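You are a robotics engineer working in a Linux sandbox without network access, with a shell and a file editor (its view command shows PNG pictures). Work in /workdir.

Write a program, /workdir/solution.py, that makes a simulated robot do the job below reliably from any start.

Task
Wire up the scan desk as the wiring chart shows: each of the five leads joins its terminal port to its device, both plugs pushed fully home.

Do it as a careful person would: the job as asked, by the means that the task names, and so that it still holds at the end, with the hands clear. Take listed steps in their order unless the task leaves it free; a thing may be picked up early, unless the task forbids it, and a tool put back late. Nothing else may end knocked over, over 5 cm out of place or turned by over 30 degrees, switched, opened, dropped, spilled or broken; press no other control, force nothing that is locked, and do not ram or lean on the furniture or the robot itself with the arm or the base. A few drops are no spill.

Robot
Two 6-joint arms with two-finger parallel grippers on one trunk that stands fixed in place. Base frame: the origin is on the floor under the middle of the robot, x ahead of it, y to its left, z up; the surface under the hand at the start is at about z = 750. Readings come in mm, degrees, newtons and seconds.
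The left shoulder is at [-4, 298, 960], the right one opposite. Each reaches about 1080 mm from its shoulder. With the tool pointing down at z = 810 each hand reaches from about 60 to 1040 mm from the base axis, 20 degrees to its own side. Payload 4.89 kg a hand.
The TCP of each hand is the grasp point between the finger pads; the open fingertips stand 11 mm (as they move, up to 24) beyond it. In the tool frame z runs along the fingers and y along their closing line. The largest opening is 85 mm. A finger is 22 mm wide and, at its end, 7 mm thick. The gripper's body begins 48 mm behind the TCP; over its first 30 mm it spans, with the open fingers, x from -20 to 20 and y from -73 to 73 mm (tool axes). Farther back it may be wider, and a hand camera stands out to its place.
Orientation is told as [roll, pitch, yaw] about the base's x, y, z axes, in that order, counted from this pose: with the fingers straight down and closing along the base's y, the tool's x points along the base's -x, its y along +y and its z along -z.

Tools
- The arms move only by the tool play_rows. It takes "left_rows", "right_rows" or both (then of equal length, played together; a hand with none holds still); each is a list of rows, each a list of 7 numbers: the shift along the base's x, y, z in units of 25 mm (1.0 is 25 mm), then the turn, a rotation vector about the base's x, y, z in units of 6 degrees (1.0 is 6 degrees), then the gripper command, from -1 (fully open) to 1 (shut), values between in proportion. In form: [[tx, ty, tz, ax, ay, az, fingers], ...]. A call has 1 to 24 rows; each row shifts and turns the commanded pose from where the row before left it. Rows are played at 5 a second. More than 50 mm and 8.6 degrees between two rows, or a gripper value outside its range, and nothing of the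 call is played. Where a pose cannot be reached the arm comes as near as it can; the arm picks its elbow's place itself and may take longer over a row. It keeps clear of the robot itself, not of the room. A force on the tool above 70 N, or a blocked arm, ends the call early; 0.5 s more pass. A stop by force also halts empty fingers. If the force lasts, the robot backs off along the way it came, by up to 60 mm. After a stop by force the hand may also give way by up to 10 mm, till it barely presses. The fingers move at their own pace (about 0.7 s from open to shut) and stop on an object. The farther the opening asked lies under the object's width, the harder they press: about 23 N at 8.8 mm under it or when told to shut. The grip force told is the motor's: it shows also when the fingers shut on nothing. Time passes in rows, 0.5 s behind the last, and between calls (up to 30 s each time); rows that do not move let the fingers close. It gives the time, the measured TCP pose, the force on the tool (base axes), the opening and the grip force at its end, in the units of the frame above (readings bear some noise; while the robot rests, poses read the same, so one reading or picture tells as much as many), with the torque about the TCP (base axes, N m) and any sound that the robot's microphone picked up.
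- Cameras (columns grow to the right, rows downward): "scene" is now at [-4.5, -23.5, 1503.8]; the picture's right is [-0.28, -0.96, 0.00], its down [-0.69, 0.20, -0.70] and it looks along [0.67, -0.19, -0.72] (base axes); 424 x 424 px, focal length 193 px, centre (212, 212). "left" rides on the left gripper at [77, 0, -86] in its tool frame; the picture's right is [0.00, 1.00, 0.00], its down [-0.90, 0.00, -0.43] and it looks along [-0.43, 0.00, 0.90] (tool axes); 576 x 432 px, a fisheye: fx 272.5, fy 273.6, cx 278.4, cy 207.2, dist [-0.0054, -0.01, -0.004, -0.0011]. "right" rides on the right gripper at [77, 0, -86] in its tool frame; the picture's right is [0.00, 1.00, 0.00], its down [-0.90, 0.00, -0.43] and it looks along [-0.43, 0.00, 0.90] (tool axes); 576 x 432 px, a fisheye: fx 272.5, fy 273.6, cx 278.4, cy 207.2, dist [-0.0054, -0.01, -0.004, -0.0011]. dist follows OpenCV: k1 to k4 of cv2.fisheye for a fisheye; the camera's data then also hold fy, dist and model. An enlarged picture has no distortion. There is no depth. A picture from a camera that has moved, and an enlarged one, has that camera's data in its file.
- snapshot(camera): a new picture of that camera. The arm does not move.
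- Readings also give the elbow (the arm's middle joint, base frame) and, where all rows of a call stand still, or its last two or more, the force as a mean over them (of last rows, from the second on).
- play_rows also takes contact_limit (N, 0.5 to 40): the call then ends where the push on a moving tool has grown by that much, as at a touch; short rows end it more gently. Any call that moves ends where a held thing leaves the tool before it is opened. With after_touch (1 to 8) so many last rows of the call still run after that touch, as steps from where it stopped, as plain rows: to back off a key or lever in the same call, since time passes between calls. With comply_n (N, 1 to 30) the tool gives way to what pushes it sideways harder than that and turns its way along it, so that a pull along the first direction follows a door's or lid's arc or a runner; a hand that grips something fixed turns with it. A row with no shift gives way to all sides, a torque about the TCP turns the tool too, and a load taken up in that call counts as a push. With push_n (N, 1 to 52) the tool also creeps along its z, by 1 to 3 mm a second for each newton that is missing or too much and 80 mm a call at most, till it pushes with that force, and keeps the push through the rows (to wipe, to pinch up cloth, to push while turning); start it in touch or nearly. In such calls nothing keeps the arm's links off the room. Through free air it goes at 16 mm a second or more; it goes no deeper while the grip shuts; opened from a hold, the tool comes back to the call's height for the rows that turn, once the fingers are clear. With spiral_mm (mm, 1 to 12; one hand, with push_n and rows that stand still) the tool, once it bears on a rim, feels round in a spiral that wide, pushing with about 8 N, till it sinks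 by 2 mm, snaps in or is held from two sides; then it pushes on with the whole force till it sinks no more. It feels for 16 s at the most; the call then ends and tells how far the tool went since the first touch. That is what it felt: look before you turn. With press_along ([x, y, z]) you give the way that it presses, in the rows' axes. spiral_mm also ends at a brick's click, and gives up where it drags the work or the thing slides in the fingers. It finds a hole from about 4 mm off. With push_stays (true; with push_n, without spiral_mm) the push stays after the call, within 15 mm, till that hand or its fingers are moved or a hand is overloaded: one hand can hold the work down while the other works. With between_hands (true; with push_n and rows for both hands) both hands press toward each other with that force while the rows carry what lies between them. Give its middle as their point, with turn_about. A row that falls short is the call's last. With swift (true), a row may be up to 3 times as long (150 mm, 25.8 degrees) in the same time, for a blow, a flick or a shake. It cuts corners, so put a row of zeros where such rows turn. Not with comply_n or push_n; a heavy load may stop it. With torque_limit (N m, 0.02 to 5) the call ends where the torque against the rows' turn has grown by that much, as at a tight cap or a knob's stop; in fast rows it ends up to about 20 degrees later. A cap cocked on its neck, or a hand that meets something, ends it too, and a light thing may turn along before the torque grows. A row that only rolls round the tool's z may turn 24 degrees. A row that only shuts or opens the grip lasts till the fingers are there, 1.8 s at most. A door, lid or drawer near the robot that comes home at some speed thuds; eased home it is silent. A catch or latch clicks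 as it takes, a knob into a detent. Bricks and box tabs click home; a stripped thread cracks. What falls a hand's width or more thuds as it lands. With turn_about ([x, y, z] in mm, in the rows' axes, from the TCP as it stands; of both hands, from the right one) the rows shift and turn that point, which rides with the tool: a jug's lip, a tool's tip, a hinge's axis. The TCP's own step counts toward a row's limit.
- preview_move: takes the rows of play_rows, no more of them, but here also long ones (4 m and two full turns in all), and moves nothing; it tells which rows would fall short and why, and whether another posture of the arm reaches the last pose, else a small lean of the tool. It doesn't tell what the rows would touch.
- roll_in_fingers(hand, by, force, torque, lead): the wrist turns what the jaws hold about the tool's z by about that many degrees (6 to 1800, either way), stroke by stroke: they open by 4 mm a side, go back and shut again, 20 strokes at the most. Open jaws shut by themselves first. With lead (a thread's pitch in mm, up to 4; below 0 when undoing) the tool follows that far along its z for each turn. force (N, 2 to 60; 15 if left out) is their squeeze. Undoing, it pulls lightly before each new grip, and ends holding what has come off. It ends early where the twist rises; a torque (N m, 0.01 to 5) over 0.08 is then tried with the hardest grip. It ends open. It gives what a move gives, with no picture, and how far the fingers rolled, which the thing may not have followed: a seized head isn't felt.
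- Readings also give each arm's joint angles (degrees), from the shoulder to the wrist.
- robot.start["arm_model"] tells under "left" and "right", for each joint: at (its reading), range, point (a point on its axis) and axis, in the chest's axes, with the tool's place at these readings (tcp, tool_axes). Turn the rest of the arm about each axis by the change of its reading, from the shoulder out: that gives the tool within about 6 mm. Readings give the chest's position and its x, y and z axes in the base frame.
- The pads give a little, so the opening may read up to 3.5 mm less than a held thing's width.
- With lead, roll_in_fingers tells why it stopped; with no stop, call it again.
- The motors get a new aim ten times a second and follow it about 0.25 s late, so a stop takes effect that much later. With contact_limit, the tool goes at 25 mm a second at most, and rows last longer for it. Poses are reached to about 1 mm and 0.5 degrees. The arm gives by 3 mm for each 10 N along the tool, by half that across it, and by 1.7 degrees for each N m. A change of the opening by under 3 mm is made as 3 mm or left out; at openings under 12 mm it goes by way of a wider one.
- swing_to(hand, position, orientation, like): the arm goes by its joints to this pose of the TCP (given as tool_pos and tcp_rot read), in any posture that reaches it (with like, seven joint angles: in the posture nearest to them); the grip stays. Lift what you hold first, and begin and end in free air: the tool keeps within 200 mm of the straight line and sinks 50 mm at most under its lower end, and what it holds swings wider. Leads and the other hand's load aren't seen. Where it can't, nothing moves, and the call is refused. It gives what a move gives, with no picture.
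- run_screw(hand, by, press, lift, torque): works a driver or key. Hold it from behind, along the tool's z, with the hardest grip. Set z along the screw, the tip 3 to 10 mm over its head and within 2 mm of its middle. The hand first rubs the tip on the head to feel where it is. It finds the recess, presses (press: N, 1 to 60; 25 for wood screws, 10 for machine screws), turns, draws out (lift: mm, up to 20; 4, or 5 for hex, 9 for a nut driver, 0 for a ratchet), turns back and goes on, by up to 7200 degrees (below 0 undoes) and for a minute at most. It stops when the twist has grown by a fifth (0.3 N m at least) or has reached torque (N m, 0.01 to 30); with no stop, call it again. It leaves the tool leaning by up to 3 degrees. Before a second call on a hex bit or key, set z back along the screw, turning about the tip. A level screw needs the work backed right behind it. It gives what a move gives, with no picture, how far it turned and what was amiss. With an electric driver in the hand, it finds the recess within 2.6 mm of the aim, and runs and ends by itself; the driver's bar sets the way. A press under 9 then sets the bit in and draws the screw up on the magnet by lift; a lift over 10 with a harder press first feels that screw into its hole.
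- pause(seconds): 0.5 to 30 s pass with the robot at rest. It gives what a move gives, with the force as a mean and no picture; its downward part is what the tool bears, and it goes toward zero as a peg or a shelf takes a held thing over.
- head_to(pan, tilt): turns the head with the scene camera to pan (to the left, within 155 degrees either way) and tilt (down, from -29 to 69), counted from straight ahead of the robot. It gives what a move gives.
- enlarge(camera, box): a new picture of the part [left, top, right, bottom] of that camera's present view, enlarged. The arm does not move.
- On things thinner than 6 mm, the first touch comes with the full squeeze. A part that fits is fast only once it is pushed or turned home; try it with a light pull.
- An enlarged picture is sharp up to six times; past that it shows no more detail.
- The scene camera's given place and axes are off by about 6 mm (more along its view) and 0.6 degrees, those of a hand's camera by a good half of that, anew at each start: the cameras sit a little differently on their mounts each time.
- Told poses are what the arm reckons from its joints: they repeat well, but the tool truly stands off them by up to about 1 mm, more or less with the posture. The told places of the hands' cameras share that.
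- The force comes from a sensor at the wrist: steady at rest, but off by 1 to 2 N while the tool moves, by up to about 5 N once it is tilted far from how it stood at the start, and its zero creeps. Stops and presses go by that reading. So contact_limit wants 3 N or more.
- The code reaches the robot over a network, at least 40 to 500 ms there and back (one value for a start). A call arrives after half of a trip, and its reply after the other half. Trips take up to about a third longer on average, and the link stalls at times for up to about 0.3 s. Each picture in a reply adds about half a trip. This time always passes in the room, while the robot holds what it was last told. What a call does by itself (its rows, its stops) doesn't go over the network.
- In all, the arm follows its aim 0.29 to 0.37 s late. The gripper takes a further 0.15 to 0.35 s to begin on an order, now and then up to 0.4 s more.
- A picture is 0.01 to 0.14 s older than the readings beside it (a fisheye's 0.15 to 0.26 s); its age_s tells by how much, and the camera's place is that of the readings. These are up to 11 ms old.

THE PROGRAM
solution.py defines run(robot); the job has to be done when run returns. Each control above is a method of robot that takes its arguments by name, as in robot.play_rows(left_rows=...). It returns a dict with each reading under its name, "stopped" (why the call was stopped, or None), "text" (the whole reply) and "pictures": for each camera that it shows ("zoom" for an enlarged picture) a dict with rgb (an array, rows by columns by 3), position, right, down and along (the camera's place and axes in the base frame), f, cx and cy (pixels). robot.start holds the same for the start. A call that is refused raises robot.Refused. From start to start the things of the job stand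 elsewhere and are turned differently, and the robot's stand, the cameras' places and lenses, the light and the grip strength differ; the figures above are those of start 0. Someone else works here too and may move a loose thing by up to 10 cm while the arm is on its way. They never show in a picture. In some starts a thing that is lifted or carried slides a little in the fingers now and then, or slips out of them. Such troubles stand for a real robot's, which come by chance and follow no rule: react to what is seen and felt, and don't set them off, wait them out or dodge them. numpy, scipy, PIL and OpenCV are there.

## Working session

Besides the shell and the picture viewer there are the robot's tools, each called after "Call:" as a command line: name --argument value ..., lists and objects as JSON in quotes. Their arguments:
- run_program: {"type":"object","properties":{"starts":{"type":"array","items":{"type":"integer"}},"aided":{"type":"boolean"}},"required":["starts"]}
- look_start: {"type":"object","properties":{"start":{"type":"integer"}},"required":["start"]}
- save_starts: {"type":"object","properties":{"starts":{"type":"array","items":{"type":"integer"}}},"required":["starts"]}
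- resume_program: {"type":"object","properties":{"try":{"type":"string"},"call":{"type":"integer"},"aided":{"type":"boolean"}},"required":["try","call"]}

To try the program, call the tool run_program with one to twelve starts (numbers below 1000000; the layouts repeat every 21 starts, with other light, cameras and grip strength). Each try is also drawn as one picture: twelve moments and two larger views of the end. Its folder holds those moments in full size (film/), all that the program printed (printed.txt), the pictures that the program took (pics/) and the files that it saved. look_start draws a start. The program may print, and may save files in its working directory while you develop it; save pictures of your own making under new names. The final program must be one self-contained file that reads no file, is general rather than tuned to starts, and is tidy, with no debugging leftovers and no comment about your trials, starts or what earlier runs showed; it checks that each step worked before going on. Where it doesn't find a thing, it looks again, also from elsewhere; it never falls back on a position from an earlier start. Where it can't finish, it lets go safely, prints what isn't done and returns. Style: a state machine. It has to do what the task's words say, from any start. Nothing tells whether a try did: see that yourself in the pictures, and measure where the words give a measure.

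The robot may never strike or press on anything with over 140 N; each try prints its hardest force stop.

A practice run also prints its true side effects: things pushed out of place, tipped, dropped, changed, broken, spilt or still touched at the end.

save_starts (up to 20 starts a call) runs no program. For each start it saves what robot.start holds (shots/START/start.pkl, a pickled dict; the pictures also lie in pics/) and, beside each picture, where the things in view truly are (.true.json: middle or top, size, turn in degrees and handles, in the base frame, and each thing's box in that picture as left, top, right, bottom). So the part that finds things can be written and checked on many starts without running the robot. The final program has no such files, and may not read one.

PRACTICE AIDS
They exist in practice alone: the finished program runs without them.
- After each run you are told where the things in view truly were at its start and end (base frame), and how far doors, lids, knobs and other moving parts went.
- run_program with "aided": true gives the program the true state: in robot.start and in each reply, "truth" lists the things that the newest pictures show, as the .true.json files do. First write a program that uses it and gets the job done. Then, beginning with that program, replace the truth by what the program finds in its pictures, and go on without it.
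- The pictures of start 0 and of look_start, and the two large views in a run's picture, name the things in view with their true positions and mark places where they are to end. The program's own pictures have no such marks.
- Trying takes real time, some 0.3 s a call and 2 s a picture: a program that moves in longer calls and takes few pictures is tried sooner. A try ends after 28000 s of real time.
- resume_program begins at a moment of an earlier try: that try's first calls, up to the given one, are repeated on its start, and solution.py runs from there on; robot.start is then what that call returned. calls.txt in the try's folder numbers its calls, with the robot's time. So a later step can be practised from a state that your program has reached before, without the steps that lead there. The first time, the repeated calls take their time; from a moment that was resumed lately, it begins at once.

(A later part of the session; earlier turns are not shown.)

```bash
cd /workdir && cat > dev/ins.py <<'E'
import sys,re
# ins.py log : compact list of insertion attempts
L=open(sys.argv[1]).read().split('\n'); want=sys.argv[2:]
on=False;k=0
for l in L:
    if l.startswith('== aim'): k+=1; on=(not want or str(k) in want)
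    elif l.startswith('==') and not l.startswith(('== insert','== press')): on=False
    if on and not l.startswith('    .'):
        l=re.sub(r'\s+',' ',l).replace(' plug err','')
        print(('\n#%d '%k if l.startswith('== aim') else '\n  ' if l.startswith((' off',' pressed')) else '')+l,end='')
print()
E
python dev/ins.py runs/013_start3/log.txt 3 4 5 6 7 9 | cut -c1-250
```

```text
#3 == aim 5 held 108 guess (887.5 -278.7 789.4 | 0.1 0.4 -0.4) fit (889.2 -278.7 787.6 | 0.1 3.0 1.1) 0.72 truth yellow [0.7 -1.0 -0.7] hd 0.00 tilt 89 [782.0, 796.0] hole 0.70 [-0.0 -2.1 0.3] tight (886.7 -278.8 789.4 | 0.1 0.4 0.8) 0.64== insert 5
   off [-3.7 -1.9 -3.1] rise 0.00 nose [-1.7 -2.1 -3.3] held 109 guess (900.8 -280.9 789.4 | 0.1 0.4 -0.1) fit (903.3 -280.6 787.9 | 0.1 2.9 0.8) 0.71 truth yellow [0.8 -0.8 -0.4] hd -1.00 tilt 89 [782.0, 796.0]
   off [-2.9 0.2 0.8] rise 1.00 nose [-1.5 -0.0 0.8] held 110 guess (901.0 -278.8 793.4 | -0.1 0.0 -0.2) fit (903.7 -278.7 791.7 | -0.1 2.2 0.7) 0.71 truth yellow [1.3 -0.9 -0.8] hd -1.00 tilt 90 [787.0, 800.0]
   off [-2.7 0.1 -0.6] rise -1.00 nose [-1.4 -0.1 -0.9] held 111 guess (901.1 -278.9 791.7 | -0.1 -0.1 -0.2) fit (903.7 -278.5 790.0 | -0.1 2.3 0.7) 0.71 truth yellow [1.2 -0.6 -1.5] hd -1.00 tilt 90 [785.0, 798.0]
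   off [-3.2 0.2 2.8] rise 2.00 nose [-1.7 0.2 2.6] held 112 guess (900.8 -278.7 795.2 | -0.1 -0.1 0.3) fit (903.8 -278.5 793.3 | -0.1 2.1 1.1) 0.70 truth yellow [1.3 -0.7 -1.2] hd -1.00 tilt 90 [788.0, 801.0]
   off [-2.7 0.2 -2.5] rise -2.00 nose [-1.7 0.1 -2.6] held 113 guess (900.8 -278.8 790.0 | -0.1 -0.1 0.3) fit (903.5 -278.3 788.6 | -0.1 2.3 1.2) 0.70 truth yellow [1.1 -0.6 -0.8] hd -1.00 tilt 90 [783.0, 796.0]
   off [-3.0 0.1 3.5] rise 3.00 nose [-1.7 -0.1 3.0] held 114 guess (900.8 -278.9 795.7 | 0.2 0.2 -0.3) fit (903.6 -278.7 793.9 | 0.2 2.4 0.6) 0.70 truth yellow [1.1 -0.8 -0.6] hd -1.00 tilt 90 [789.0, 802.0]
   off [-2.7 -0.0 -2.7] rise -3.00 nose [-1.9 -0.2 -2.8] held 115 guess (900.6 -279.0 789.7 | 0.1 -0.3 -0.3) fit (903.4 -278.6 788.2 | 0.1 2.2 0.5) 0.71 truth yellow [0.9 -0.8 -0.2] hd -1.00 tilt 90 [783.0, 796.0]!! the plug doesn't go into the hole
#4 == aim 5 held 122 guess (887.1 -276.7 791.3 | 0.1 0.1 0.4) fit (890.1 -276.5 789.6 | 0.1 3.0 1.7) 0.72 truth yellow [0.6 -0.9 -0.6] hd 1.00 tilt 89 [784.0, 798.0] hole 0.90 [-0.0 -0.1 0.4]== insert 5
   off [-3.0 0.2 -0.8] rise 0.00 nose [4.7 0.7 -1.6]== press 5
   pressed nose [14.1 1.0 -1.6] held 123 guess (916.6 -275.9 791.2 | -0.0 0.1 0.4) fit (917.2 -275.7 790.9 | -0.0 -0.6 1.5) 0.55 truth yellow [1.7 -1.0 -1.3] hd -1.00 tilt 92 [785.0, 800.0]
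#5 == aim 8 held 127 guess (887.5 -519.1 793.3 | -0.0 -0.2 0.1) fit (890.2 -518.9 792.3 | 0.0 1.7 1.2) 0.68 truth yellow [0.7 -0.2 -1.3] hd 0.00 tilt 91 [787.0, 801.0] hole 0.80 [0.0 0.1 1.2]== insert 8
   off [-2.6 -0.3 1.1] rise 0.00 nose [3.1 0.4 -0.9] held 128 guess (905.2 -518.3 792.8 | 0.4 0.3 0.3) fit (905.5 -518.1 792.6 | 0.4 -0.4 1.3) 0.70 truth yellow [1.0 -0.4 -1.5] hd -1.00 tilt 92 [786.0, 801.0]
   off [-3.6 -1.5 2.2] rise 1.00 nose [1.2 -1.2 2.6] held 129 guess (903.3 -519.8 796.1 | -0.2 -0.6 -0.1) fit (903.9 -519.3 795.9 | -0.2 -1.2 0.9) 0.72 truth yellow [1.4 -0.5 -1.4] hd -1.00 tilt 93 [789.0, 805.0]
   off [-2.8 0.1 -1.6] rise -1.00 nose [6.7 0.7 -2.1]== press 8
   pressed nose [14.4 0.7 -2.5] held 130 guess (916.6 -517.9 791.3 | -0.1 0.3 -0.0) fit (916.3 -517.9 793.9 | -0.1 -5.9 0.8) 0.58 truth yellow [0.8 -1.1 -0.4] hd -1.00 tilt 91 [785.0, 800.0]
#6 == aim 0 held 134 guess (888.9 122.3 793.2 | 0.0 0.2 -0.2) fit (891.8 121.7 793.0 | -0.0 -4.2 -0.2) 0.90 truth green [3.3 -0.3 -2.1] hd -1.00 tilt 93 [788.0, 801.0] hole 0.98 [0.0 0.2 0.2]== insert 0
   off [-5.1 -0.6 1.1] rise 0.00 nose [3.8 -1.0 0.9]== press 0
   pressed nose [3.8 -1.4 0.6] held 135 guess (909.0 122.3 794.5 | -0.0 0.3 -0.1) fit (908.6 122.1 794.5 | 0.0 0.6 0.1) 0.80 truth green [2.1 -0.9 -2.4] hd 0.00 tilt 89 [792.0, 803.0]!! the plug did not snap home
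#7 == aim 0 held 139 guess (890.4 123.4 792.5 | -0.1 -0.2 -0.4) fit (891.4 122.8 792.0 | -0.1 -0.4 -0.1) 0.90 truth green [2.9 -0.1 -2.1] hd 0.00 tilt 90 [789.0, 799.0] hole 0.99 [0.0 0.3 0.2] tight (890.6 122.8 792.5 | -0.1 -0.1 -0.2) 0.87== insert 
   off [-2.6 -0.4 -0.5] rise 0.00 nose [4.5 -0.2 -1.1]== press 0
   pressed nose [11.3 -0.3 -1.3] held 140 guess (916.6 123.7 791.3 | -0.0 -0.0 -0.0) fit (916.3 123.7 794.8 | 0.0 -7.4 -0.3) 0.57 truth green [0.9 -0.3 -0.1] hd 0.00 tilt 90 [788.0, 798.0]
#9 == aim 9 held 158 guess (887.5 -643.5 793.7 | 0.0 -0.0 -0.1) fit (887.9 -644.4 793.6 | 0.0 -0.9 -0.6) 0.61 truth purple [-0.1 -1.3 -0.6] hd 0.00 tilt 90 [788.0, 800.0] hole 0.97 [0.0 0.0 0.3] tight (887.4 -644.4 793.7 | 0.0 -0.0 -0.6) 0.60== inser
   off [-3.5 0.2 1.9] rise 0.00 nose [5.5 -0.4 1.0]== press 9
   pressed nose [14.0 -0.4 0.6] held 159 guess (916.1 -643.9 793.7 | 0.0 -0.0 -0.2) fit (915.6 -644.1 797.0 | -0.0 -7.8 0.0) 0.58 truth purple [-1.3 -1.1 1.1] hd 1.00 tilt 88 [787.0, 800.0]
```

```bash
cd /workdir && python - <<'E'
import re,numpy as np
L=open('runs/013_start3/log.txt').read().split('\n'); arm=None; D={}
for i,l in enumerate(L):
    if l.startswith('    .'): arm=l.split()[2]
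    if l.startswith('   fit') and 'truth' in L[i+1]:
        e=np.array(re.search(r'err \[(.*?)\]',L[i+1])[1].split(),float); q=float(l.split()[-1]); v=np.array(re.search(r'\((.*?)\)',l)[1].replace('|','').split(),float)
        D.setdefault((arm,L[i+1].split()[1]),[]).append([*e,q,v[2],v[3],v[4]])
np.set_printoptions(precision=2,suppress=True)
for k,v in D.items(): print(k,len(v),np.median(v,0),np.std(v,0))
E
sed -n 4,19p runs/013_start3/log.txt | cut -c1-60; awk '/== choose/{c++} c==2' runs/013_start3/log.txt | grep -v '^    \.' | cut -c1-230 | head -32; grep -c . runs/013_start3/log.txt; ls runs/013_start3/pics | wc -l
```

```text
('r', 'blue') 19 [ -0.5   -1.2    0.5    0.89 755.6    1.7    0.  ] [0.35 0.36 0.5  0.   0.47 0.7  0.42]
('r', 'red') 31 [ -0.1   -1.2    0.1    0.89 755.1    0.9   -0.2 ] [0.33 0.3  0.39 0.04 0.37 0.59 0.31]
('r', 'yellow') 4 [ -1.55  -1.4    0.75   0.81 756.8    0.75  -0.15] [0.4  0.22 0.29 0.01 0.32 0.35 0.16]
('l', 'green') 2 [  0.05  -1.05  -1.     0.7  753.5   -3.5    1.85] [0.65 0.25 0.4  0.07 0.   1.3  1.45]
('r', 'green') 4 [  0.2   -1.2   -0.4    0.77 754.35  -2.3    1.05] [0.23 0.23 0.64 0.04 0.57 2.71 0.49]
('r', 'purple') 3 [ -1.3   -0.8    0.2    0.92 755.3    0.    -0.1 ] [0.29 0.24 0.73 0.   0.28 0.   0.  ]
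== measure None
    . 11.40 l 15 p [821.3 115.8 942.7] e [-0.9 -0.3 -0.5] F 
    . 14.10 l 8 p [871.5 48.9 949.8] e [-0.6 -0.1 -0.8] F [-
    . 17.40 l 11 p [871.6 75.0 949.9] e [-0.9 -0.1 -0.7] F [
    . 20.10 l 8 p [822.0 8.0 943.2] e [-1.2 -0.1 -0.0] F [-0
    . 21.80 l 3 p [822.5 -28.5 942.8] e [-1.0 -0.5 -0.4] F [
    . 26.10 l 15 p [449.2 479.7 1100.6] e [-0.8 -0.3 0.6] F 
    . 29.30 r 12 p [828.0 -650.3 941.3] e [0.5 0.7 -0.9] F [
    . 32.00 r 8 p [877.0 -603.9 948.9] e [0.9 0.4 -0.7] F [0
    . 35.40 r 11 p [876.6 -463.5 948.9] e [0.7 0.5 -0.7] F [
    . 37.90 r 7 p [888.4 -417.1 949.5] e [0.9 0.2 -0.5] F [0
    . 40.40 r 7 p [826.8 -338.8 942.0] e [1.2 0.6 -0.2] F [1
    . 43.10 r 8 p [875.2 -292.0 949.3] e [1.0 0.7 -0.3] F [0
    . 46.40 r 11 p [874.9 -151.5 949.4] e [0.9 0.9 -0.2] F [
    . 48.90 r 7 p [886.4 -105.4 949.6] e [0.8 0.2 -0.4] F [0
    . 51.40 r 7 p [824.9 -26.9 941.9] e [1.2 0.8 -0.3] F [1.
== choose 1
== inspect 1
   wide 34 ['(856.1 -22.9 755.0 | 0.0 0.0 -4.0)', '(805.8 -148.8 755.0 | 0.0 0.0 -12.0)']
   fit 35 (855.9 -22.1 755.4 | 1.5 0.3 -2.3) 0.89
      truth blue plug err [-0.6 -1.6 0.5] hd -3.00 tilt 90 [750.0, 760.0]
   cover [] [np.int64(406), np.int64(288)] [np.True_, np.True_]
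== shift_plug 1
   holds [np.int64(197), np.int64(246), np.int64(153), np.int64(319), np.int64(109), np.int64(370), np.int64(72), np.int64(405), np.int64(37), np.int64(407), np.int64(10), np.int64(386), np.int64(147), np.int64(197), np.int64(101)
   spot 33.08 (855.9 -42.1 755.0 | 0.0 0.0 0.0)
   hover 36 (856.1 -22.1 755.2 | 1.5 0.6 -2.7) 0.90
== inspect 1
   wide 37 ['(855.8 -44.1 755.0 | 0.0 0.0 -4.0)', '(805.6 -149.1 755.0 | 0.0 0.0 -12.0)']
   fit 38 (855.8 -42.8 755.7 | 1.6 0.3 -0.6) 0.89
      truth blue plug err [-0.7 -0.6 0.7] hd -1.00 tilt 90 [750.0, 760.0]
   cover [] [np.int64(12), np.int64(12)] [np.True_, np.True_]
== shift_plug 1
   holds [np.int64(0), np.int64(0), np.int64(0), np.int64(0), np.int64(0), np.int64(4), np.int64(0), np.int64(10), np.int64(0), np.int64(18), np.int64(0), np.int64(21), np.int64(0), np.int64(0), np.int64(0), np.int64(1), np.int64(
   spot 33.97 (855.8 -42.8 755.0 | 0.0 0.0 0.0)
   hover 39 (856.1 -42.8 755.4 | 1.6 0.9 -0.7) 0.90
== inspect 1
   wide 40 ['(856.8 -44.7 755.0 | 0.0 0.0 -4.0)', '(806.5 -148.7 755.0 | 0.0 0.0 -12.0)']
   fit 41 (856.7 -43.0 756.1 | 1.7 0.3 0.1) 0.89
      truth blue plug err [-0.8 -1.1 1.1] hd 0.00 tilt 90 [750.0, 760.0]
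   cover [] [np.int64(9), np.int64(9)] [np.True_, np.True_]
== shift_plug 1
   holds [np.int64(0), np.int64(0), np.int64(0), np.int64(0), np.int64(0), np.int64(4), np.int64(0), np.int64(9), np.int64(0), np.int64(13), np.int64(0), np.int64(18), np.int64(0), np.int64(0), np.int64(0), np.int64(0), np.int64(0
   spot 33.99 (856.7 -43.0 755.0 | 0.0 0.0 0.0)
   hover 42 (857.0 -43.3 755.8 | 1.7 0.9 0.1) 0.90
== inspect 1
   wide 43 ['(856.7 -46.0 755.0 | 0.0 0.0 -4.0)', '(806.4 -148.9 755.0 | 0.0 0.0 -12.0)']
   fit 44 (856.7 -44.8 755.4 | 1.9 0.3 0.1) 0.89
      truth blue plug err [-0.8 -0.8 0.4] hd 0.00 tilt 90 [750.0, 760.0]
2186
662
```

```bash
cd /workdir && wc -l src/* dev/*.py
```

```text
    46 src/10_head.py
   107 src/20_view.py
   188 src/30_sockets.py
   276 src/40_plugs.py
   121 src/50_arm.py
   227 src/60_job.py
   308 src/70_work.py
    61 dev/base.py
    12 dev/build.py
    15 dev/col.py
    37 dev/dbg.py
    11 dev/ins.py
     8 dev/load.py
    37 dev/m1.py
    16 dev/m2.py
    13 dev/mont.py
  1311 dev/sol.py
    21 dev/t1.py
     9 dev/t2.py
    12 dev/t3.py
    19 dev/t4.py
    29 dev/t5.py
    19 dev/t6.py
    14 dev/tile.py
    18 dev/x1.py
  2935 total
```

```bash
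cd /workdir && cat src/10_head.py src/20_view.py src/30_sockets.py
```

```text
"""Wire up the scan desk: read the wiring chart and push each lead's two plugs into their sockets.

Lengths are in mm, angles in degrees, forces in newtons, all in the robot's base frame.
"""
from dataclasses import dataclass, field

import cv2
import numpy as np
from scipy.optimize import least_squares, linear_sum_assignment
from scipy.spatial.transform import Rotation

X, Y, Z = np.eye(3)
DESK_Z = 750.0
LEAD_COUNT = 5
SOCKET_RISE = 44.0      # of a socket's middle over the desk; a first guess, measured later
LABEL_RISE = 15.0       # of a label's middle over its socket
BEZEL = (26.0, 18.0)
DEVICE_RISE = 155.0     # nothing near the devices' fronts is taller
BOOT = 10.0             # length of the sleeve between a plug and its cable
CABLE = 4.0

FINGER_TIP = 24.3       # beyond the TCP, with the fingers nearly shut
TILT = 20.0             # the hand leans back so far while it holds a plug, to stay clear of the devices
HOLD_BEHIND = 22.2      # the TCP is then so far behind the front of the plug's body
HOLD_RISE = 27.5        # and so far over its underside


@dataclass(frozen=True)
class Kind:
    """A kind of plug with its socket. Sizes are (length, width, height), the hole's (width, height)."""
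    name: str
    body: tuple
    tip: tuple
    hole: tuple
    round: bool = False


KINDS = (Kind("USB", (28.0, 17.0, 10.0), (9.0, 12.0, 4.5), (13.3, 5.8)),
         Kind("LAN", (29.0, 15.0, 13.0), (12.0, 11.7, 8.0), (13.1, 9.2)),
         Kind("audio", (30.0, 11.0, 11.0), (12.0, 3.5, 3.5), (4.8, 4.8), True))


class Trouble(Exception):
    """A step did not work; the text says what was seen or felt."""


# ---------------------------------------------------------------- geometry and pictures

def turn(roll=0.0, pitch=0.0, yaw=0.0):
    return Rotation.from_euler("xyz", [roll, pitch, yaw], degrees=True).as_matrix()


def tool_axes(roll=0.0, pitch=0.0, yaw=0.0):
    return turn(roll, pitch, yaw) @ np.diag([-1.0, 1.0, -1.0])


def wrap(angle):
    return (angle + 180.0) % 360.0 - 180.0


def heading_of(direction):
    return float(np.degrees(np.arctan2(direction[1], direction[0])))


def grid(middle, across, down, size, step):
    """The points of a raster on a plane, size = (width, height) around its middle."""
    a, b = (np.arange(-round(s / step / 2), round(s / step / 2) + 1) * step for s in size)
    return middle + a[None, :, None] * across + b[:, None, None] * down


def peak(score):
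    """The best value of a score map and its place, from the map's middle, to a fraction of a cell."""
    _, best, _, (u, v) = cv2.minMaxLoc(score)
    place = np.array([u, v], float)
    for axis, line in enumerate((score[v, max(u - 1, 0):u + 2], score[max(v - 1, 0):v + 2, u])):
        if len(line) < 3:
            return -1.0, np.zeros(2)
        place[axis] += 0.5 * (line[0] - line[2]) / min(line[0] - 2 * line[1] + line[2], -1e-9)
    return best, place - (np.array(score.shape[::-1]) - 1) / 2


class View:
    """A picture with its camera. A hand camera's told place is corrected by its measured mount."""

    def __init__(self, picture, tool=None):
        self.rgb = picture["rgb"]
        self.told_position = np.array(picture["position"], float)
        self.told_axes = np.array([picture[key] for key in ("right", "down", "along")], float)
        self.position, self.axes = self.told_position, self.told_axes
        self.focal = np.array([picture["f"], picture.get("fy") or picture["f"]], float)
        self.centre = np.array([picture["cx"], picture["cy"]], float)
        self.fisheye = picture.get("model") == "fisheye"
        self.size = np.array(self.rgb.shape[1::-1])
        self.tool = tool
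        self.desk_colour = None
        self._hsv, self._masks = None, {}

    def mounted(self, mount):
        """Apply a mount error: shift (mm) and rotation vector (degrees) in the tool's axes."""
        self.position = self.told_position + self.tool @ mount[:3]
        self.axes = self.told_axes @ Rotation.from_rotvec(self.tool @ mount[3:], degrees=True).as_matrix().T
        return self

    def project(self, points):
        local = (np.asarray(points, float) - self.position) @ self.axes.T
        flat, depth = local[..., :2], local[..., 2:]
        if self.fisheye:
            radius = np.linalg.norm(flat, axis=-1, keepdims=True) + 1e-9
            return self.centre + self.focal * flat / radius * np.arctan2(radius, depth)
        return self.centre + self.focal * flat / np.maximum(depth, 1e-3)

    def rays(self, pixels):
        flat = (np.asarray(pixels, float) - self.centre) / self.focal
        return np.concatenate([flat, np.ones_like(flat[..., :1])], -1) @ self.axes

    def on_plane(self, pixels, point, normal):
        rays = self.rays(pixels)
        return self.position + rays * (((point - self.position) @ normal) / (rays @ normal))[..., None]

    def shows(self, points, border=0.0):
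        pixels = self.project(points)
        return np.all((pixels >= border) & (pixels <= self.size - 1 - border), -1)

    def scale(self, point):
        """Millimetres to a pixel at this point."""
        return float((point - self.position) @ self.axes[2] / self.focal[0])

    def sample(self, points, image=None):
        """The picture, or an image of its size, at a two-dimensional array of points."""
        pixels = self.project(points).astype(np.float32)
        return cv2.remap(self.rgb if image is None else image, pixels[..., 0], pixels[..., 1], cv2.INTER_LINEAR)

    def median_colour(self, points):
        return np.median(self.sample(points)[self.shows(points)], axis=0)

    def hsv(self):
        """Hue, saturation and value, with the colours balanced so that the desk is grey."""
        if self._hsv is None:
            gains = (self.desk_colour.mean() / self.desk_colour / 255).astype(np.float32)
            smooth = cv2.GaussianBlur(self.rgb.astype(np.float32), (0, 0), 0.7)
            self._hsv = cv2.split(cv2.cvtColor(smooth * gains, cv2.COLOR_RGB2HSV))
        return self._hsv

    def coloured(self, colours):
        """For each pixel, how surely (0 to 1) it has one of these colours, given as (hue, saturation)."""
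        hue, saturation, value = self.hsv()
        for colour in set(colours) - set(self._masks):
            self._masks[colour] = (np.clip((saturation - 0.47 * colour[1]) / 0.16 + 0.5, 0, 1)
                                   * np.clip((22 - np.abs(wrap(hue - colour[0]))) / 8, 0, 1)
                                   * np.clip((value * saturation - 0.04) / 0.04, 0, 1)).astype(np.float32)
        return np.max([self._masks[colour] for colour in colours], axis=0)


# ---------------------------------------------------------------- sockets and the chart

@dataclass(eq=False)
class Socket:
    place: np.ndarray
    kind: Kind = None
    label: np.ndarray = None
    filled: bool = False
    failures: int = 0


def socket_pattern(kind, size, step, blur):
    """The light plate of a socket with its dark hole, as seen from the front."""
    points = np.abs(grid(np.zeros(3), X, Y, size, step)[..., :2])
    half = np.array(kind.hole) / 2
    inside = half[0] - np.linalg.norm(points, axis=-1) if kind.round else np.min(half - points, -1)
    return (1 / (1 + np.exp(np.clip(inside / blur, -20, 20)))).astype(np.float32)


def front_patch(view, middle, inward, size, step):
    """A head-on, grey picture of a piece of the devices' fronts, in which coloured glints are dark."""
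    grey = view.rgb.min(axis=2).astype(np.float32)
    excess = step / view.scale(middle)
    if excess > 1.5:
        grey = cv2.GaussianBlur(grey, (0, 0), excess / 2.5)
    return view.sample(grid(middle, np.cross(inward, Z), -Z, size, step), grey)


def socket_candidates(view, depths):
    """Places that look like a socket, as (score, place), taking them to be at the usual height."""
    height = np.array([0.0, 0.0, DESK_Z + SOCKET_RISE])
    middle = view.on_plane(view.size / 2, height, Z)
    found = []
    for x in depths:
        centre, size = np.array([x, middle[1], height[2]]), (700, 66)
        points = grid(centre, -Y, -Z, size, 1.0)
        patch = front_patch(view, centre, X, size, 1.0)
        inner = (BEZEL[0] - 4, BEZEL[1] - 4)
        score = np.max([cv2.matchTemplate(patch, socket_pattern(kind, inner, 1.0, 0.6), cv2.TM_CCOEFF_NORMED)
                        for kind in KINDS], axis=0)
        left, top = int(inner[0] // 2), int(inner[1] // 2)
        for v, u in np.argwhere((score > 0.55) & (score == cv2.dilate(score, np.ones((9, 9))))):
            point = points[v + top, u + left]
            if view.shows(point, 14):
                found.append((float(score[v, u]), view.on_plane(view.project(point), height, Z)))
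    return found


def socket_row(views):
    """The sockets from left to right: the best straight row among all that looks like one."""
    found = []
    depths = np.arange(760.0, 1100.0, 60.0)
    for score, place in sorted((c for view in views for c in socket_candidates(view, depths)), key=lambda c: -c[0]):
        if all(np.linalg.norm(place - other) > 9 for _, other in found):
            found.append((score, place))
    scores, places = np.array([c[0] for c in found]), np.array([c[1] for c in found])
    best, row = 0.0, []
    for i, j in zip(*np.triu_indices(min(len(found), 25), 1)):
        along = places[j] - places[i]
        if abs(along[1]) < max(150, 4 * abs(along[0])):
            continue
        near = []
        for k in np.flatnonzero(np.abs((places - places[i]) @ np.cross(along, Z)) < 4 * np.linalg.norm(along)):
            if len(near) < 2 * LEAD_COUNT and all(abs(places[k, 1] - places[n, 1]) > BEZEL[0] for n in near):
                near.append(k)
        if scores[near].sum() > best:
            best, row = scores[near].sum(), near
    return [Socket(place) for place in sorted(places[row], key=lambda p: -p[1])]


def match_socket(view, place, inward, kinds, reach, size=(BEZEL[0] - 3, BEZEL[1] - 3)):
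    """The socket within reach of a place, as (score, its place on the same plane, its kind)."""
    step = 0.2 if reach < 8 else 0.4
    patch = np.log(front_patch(view, place, inward, np.array(size) + 2 * reach, step) + 20)
    best = (-1.0, place, None)
    for kind in kinds:
        pattern = socket_pattern(kind, size, step, max(0.15, 0.5 * view.scale(place)))
        score, shift = peak(cv2.matchTemplate(patch, pattern, cv2.TM_CCOEFF_NORMED))
        if score > best[0]:
            best = (score, place + step * (shift[0] * np.cross(inward, Z) - shift[1] * Z), kind)
    return best


def first_sightings(view, sockets):
    """Pair the roughly known sockets with what a hand's camera shows, allowing them one common shift."""
    places = np.array([socket.place for socket in sockets])
    found = socket_candidates(view, places[:, 0].mean() + np.array([-20.0, 0.0, 20.0]))
    best, pairs = 0.0, {}
    for shift in (place - known for _, place in found for known in places):
        if np.linalg.norm(shift) < 55:
            near = {index: (score, place) for score, place in sorted(found, key=lambda c: c[0])
                    for index in np.flatnonzero(np.linalg.norm(places + shift - place, axis=1) < 9)}
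            total = sum(score ** 3 for score, _ in near.values()) - np.linalg.norm(shift) / 300
            if total > best:
                best, pairs = total, near
    return [(index, view.project(place)) for index, (_, place) in pairs.items()]


def adjust(shots, places, mounts):
    """Find the sockets' places and the hand cameras' mount errors that explain all sightings.

    shots is a list of (arm's index, view, [(socket's index, pixel)]). Returns also each sighting's error.
    """
    def unpack(values):
        return values[:places.size].reshape(-1, 3), values[places.size:].reshape(-1, 6)

    def errors(values):
        where, mount = unpack(values)
        return np.concatenate([(view.mounted(mount[arm]).project(where[index]) - pixel) * view.scale(where[index])
                               for arm, view, sightings in shots for index, pixel in sightings])

    def residuals(values):
        where, mount = unpack(values)
        off_line = where[:, 0] - np.polyval(np.polyfit(where[:, 1], where[:, 0], 1), where[:, 1])
        return np.concatenate([errors(values) / 0.4, (mount / [4, 4, 4, 0.4, 0.4, 0.4]).ravel(), off_line / 0.7,
                               (where[:, 2] - where[:, 2].mean()) / 0.7, (where - places).ravel() / 100])

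    fit = least_squares(residuals, np.concatenate([places.ravel(), mounts.ravel()]), loss="soft_l1", xtol=1e-6)
    return *unpack(fit.x), np.linalg.norm(errors(fit.x).reshape(-1, 2), axis=1)


def chart_bars(view):
    """The chart's coloured bars from top to bottom, as (left end, right end, (hue, saturation)), or none."""
    rgb = view.rgb.astype(np.float32) + 8
    relative = cv2.GaussianBlur(rgb, (0, 0), 1.5, sigmaY=0.6) / cv2.GaussianBlur(rgb, (0, 0), view.focal[0] / 40)
    strength = np.ptp(relative, axis=2) / np.maximum(relative.max(axis=2), 0.8)
    hue, saturation, _ = view.hsv()
    _, labels, boxes, _ = cv2.connectedComponentsWithStats((strength > 0.12).astype(np.uint8))
    bars = []
    for index in np.flatnonzero(boxes[1:, 2] > np.maximum(view.focal[0] / 20, 4 * boxes[1:, 3])) + 1:
        v, u = np.nonzero(labels == index)
        weight = strength[v, u]
        line = np.polyfit(u, v, 1, w=weight)
        strong = u[weight > 0.5 * weight.max()]
        ends = [np.array([x, np.polyval(line, x)]) for x in (strong.min() - 0.5, strong.max() + 0.5)]
        mean = np.sum(weight ** 4 * np.exp(1j * np.radians(hue[v, u])))
        bars.append((*ends, (float(np.degrees(np.angle(mean))), float(np.percentile(saturation[v, u], 90)))))
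    for left, right, _ in bars:
        length = right[0] - left[0]
        stack = [bar for bar in bars if abs(bar[0][0] - left[0]) + abs(bar[1][0] - right[0]) < 0.5 * length
                 and abs(bar[0][1] - left[1]) < 1.3 * length]
        hues = np.sort([bar[2][0] % 360 for bar in stack])
        if len(stack) == LEAD_COUNT and np.diff(hues, append=hues[0] + 360).min() > 15:
            return sorted(stack, key=lambda bar: bar[0][1])
    return []


def chart_label(view, bars, row, side):
    """The word in the box at one end of a bar (side 0 is left), upright and cut close, ink bright."""
    start, end = bars[row][1 - side], bars[row][side]
    down = (bars[-1][side] - bars[0][side]) / (len(bars) - 1)
    along = np.linspace(0.0, 0.85, 255)[::2 * side - 1]
    pixels = (end + along[None, :, None] * (end - start) + np.linspace(-0.62, 0.38, 75)[:, None, None] * down)
    pixels = pixels.astype(np.float32)
    grey = cv2.remap(view.rgb.mean(axis=2).astype(np.float32), pixels[..., 0], pixels[..., 1], cv2.INTER_CUBIC)
    near = grey[22:53, :150] if side else grey[22:53, -150:]
    low, high = np.percentile(near, [5, 95])
    ink = np.clip((grey - low) / (high - low), 0, 1)
    if side:
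        ink = 1 - ink
    boxes = cv2.connectedComponentsWithStats((ink > 0.55).astype(np.uint8))[2]
    letters = np.array([box[:4] for box in boxes[1:]
                        if 14 < box[3] < 46 and abs(box[1] + box[3] / 2 - 37) < 13 and box[2] > 6 and box[4] > 70
                        and box[4] > 0.25 * box[2] * box[3] and box[0] > 4 and box[0] + box[2] < 251]).reshape(-1, 4)
    if len(letters) == 0:
        raise Trouble("a word of the chart can't be made out")
    (left, top), (right, bottom) = letters[:, :2].min(0), (letters[:, :2] + letters[:, 2:]).max(0)
    return ink[max(top - 3, 0):bottom + 3, max(left - 3, 0):right + 3].astype(np.float32)


def socket_label(view, place, inward):
    return front_patch(view, place + LABEL_RISE * Z, inward, (76, 16), 0.4)


def likeness(word, label):
    """How well a word of the chart matches the middle of a socket's label, in either polarity."""
    best = 0.0
    for width in range(50, label.shape[1] - 24, 3):
        margin = (label.shape[1] - width) // 2 - 8
        for stretch in (0.8, 0.9, 1.0, 1.12, 1.25):
            height = round(width * word.shape[0] / word.shape[1] * stretch)
            if 15 <= height <= label.shape[0] - 4:
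                pattern = cv2.resize(word, (width, height), interpolation=cv2.INTER_AREA)
                score = cv2.matchTemplate(label[:, margin:-margin], pattern, cv2.TM_CCOEFF_NORMED)
                best = max(best, float(np.abs(score).max()))
    return best
```

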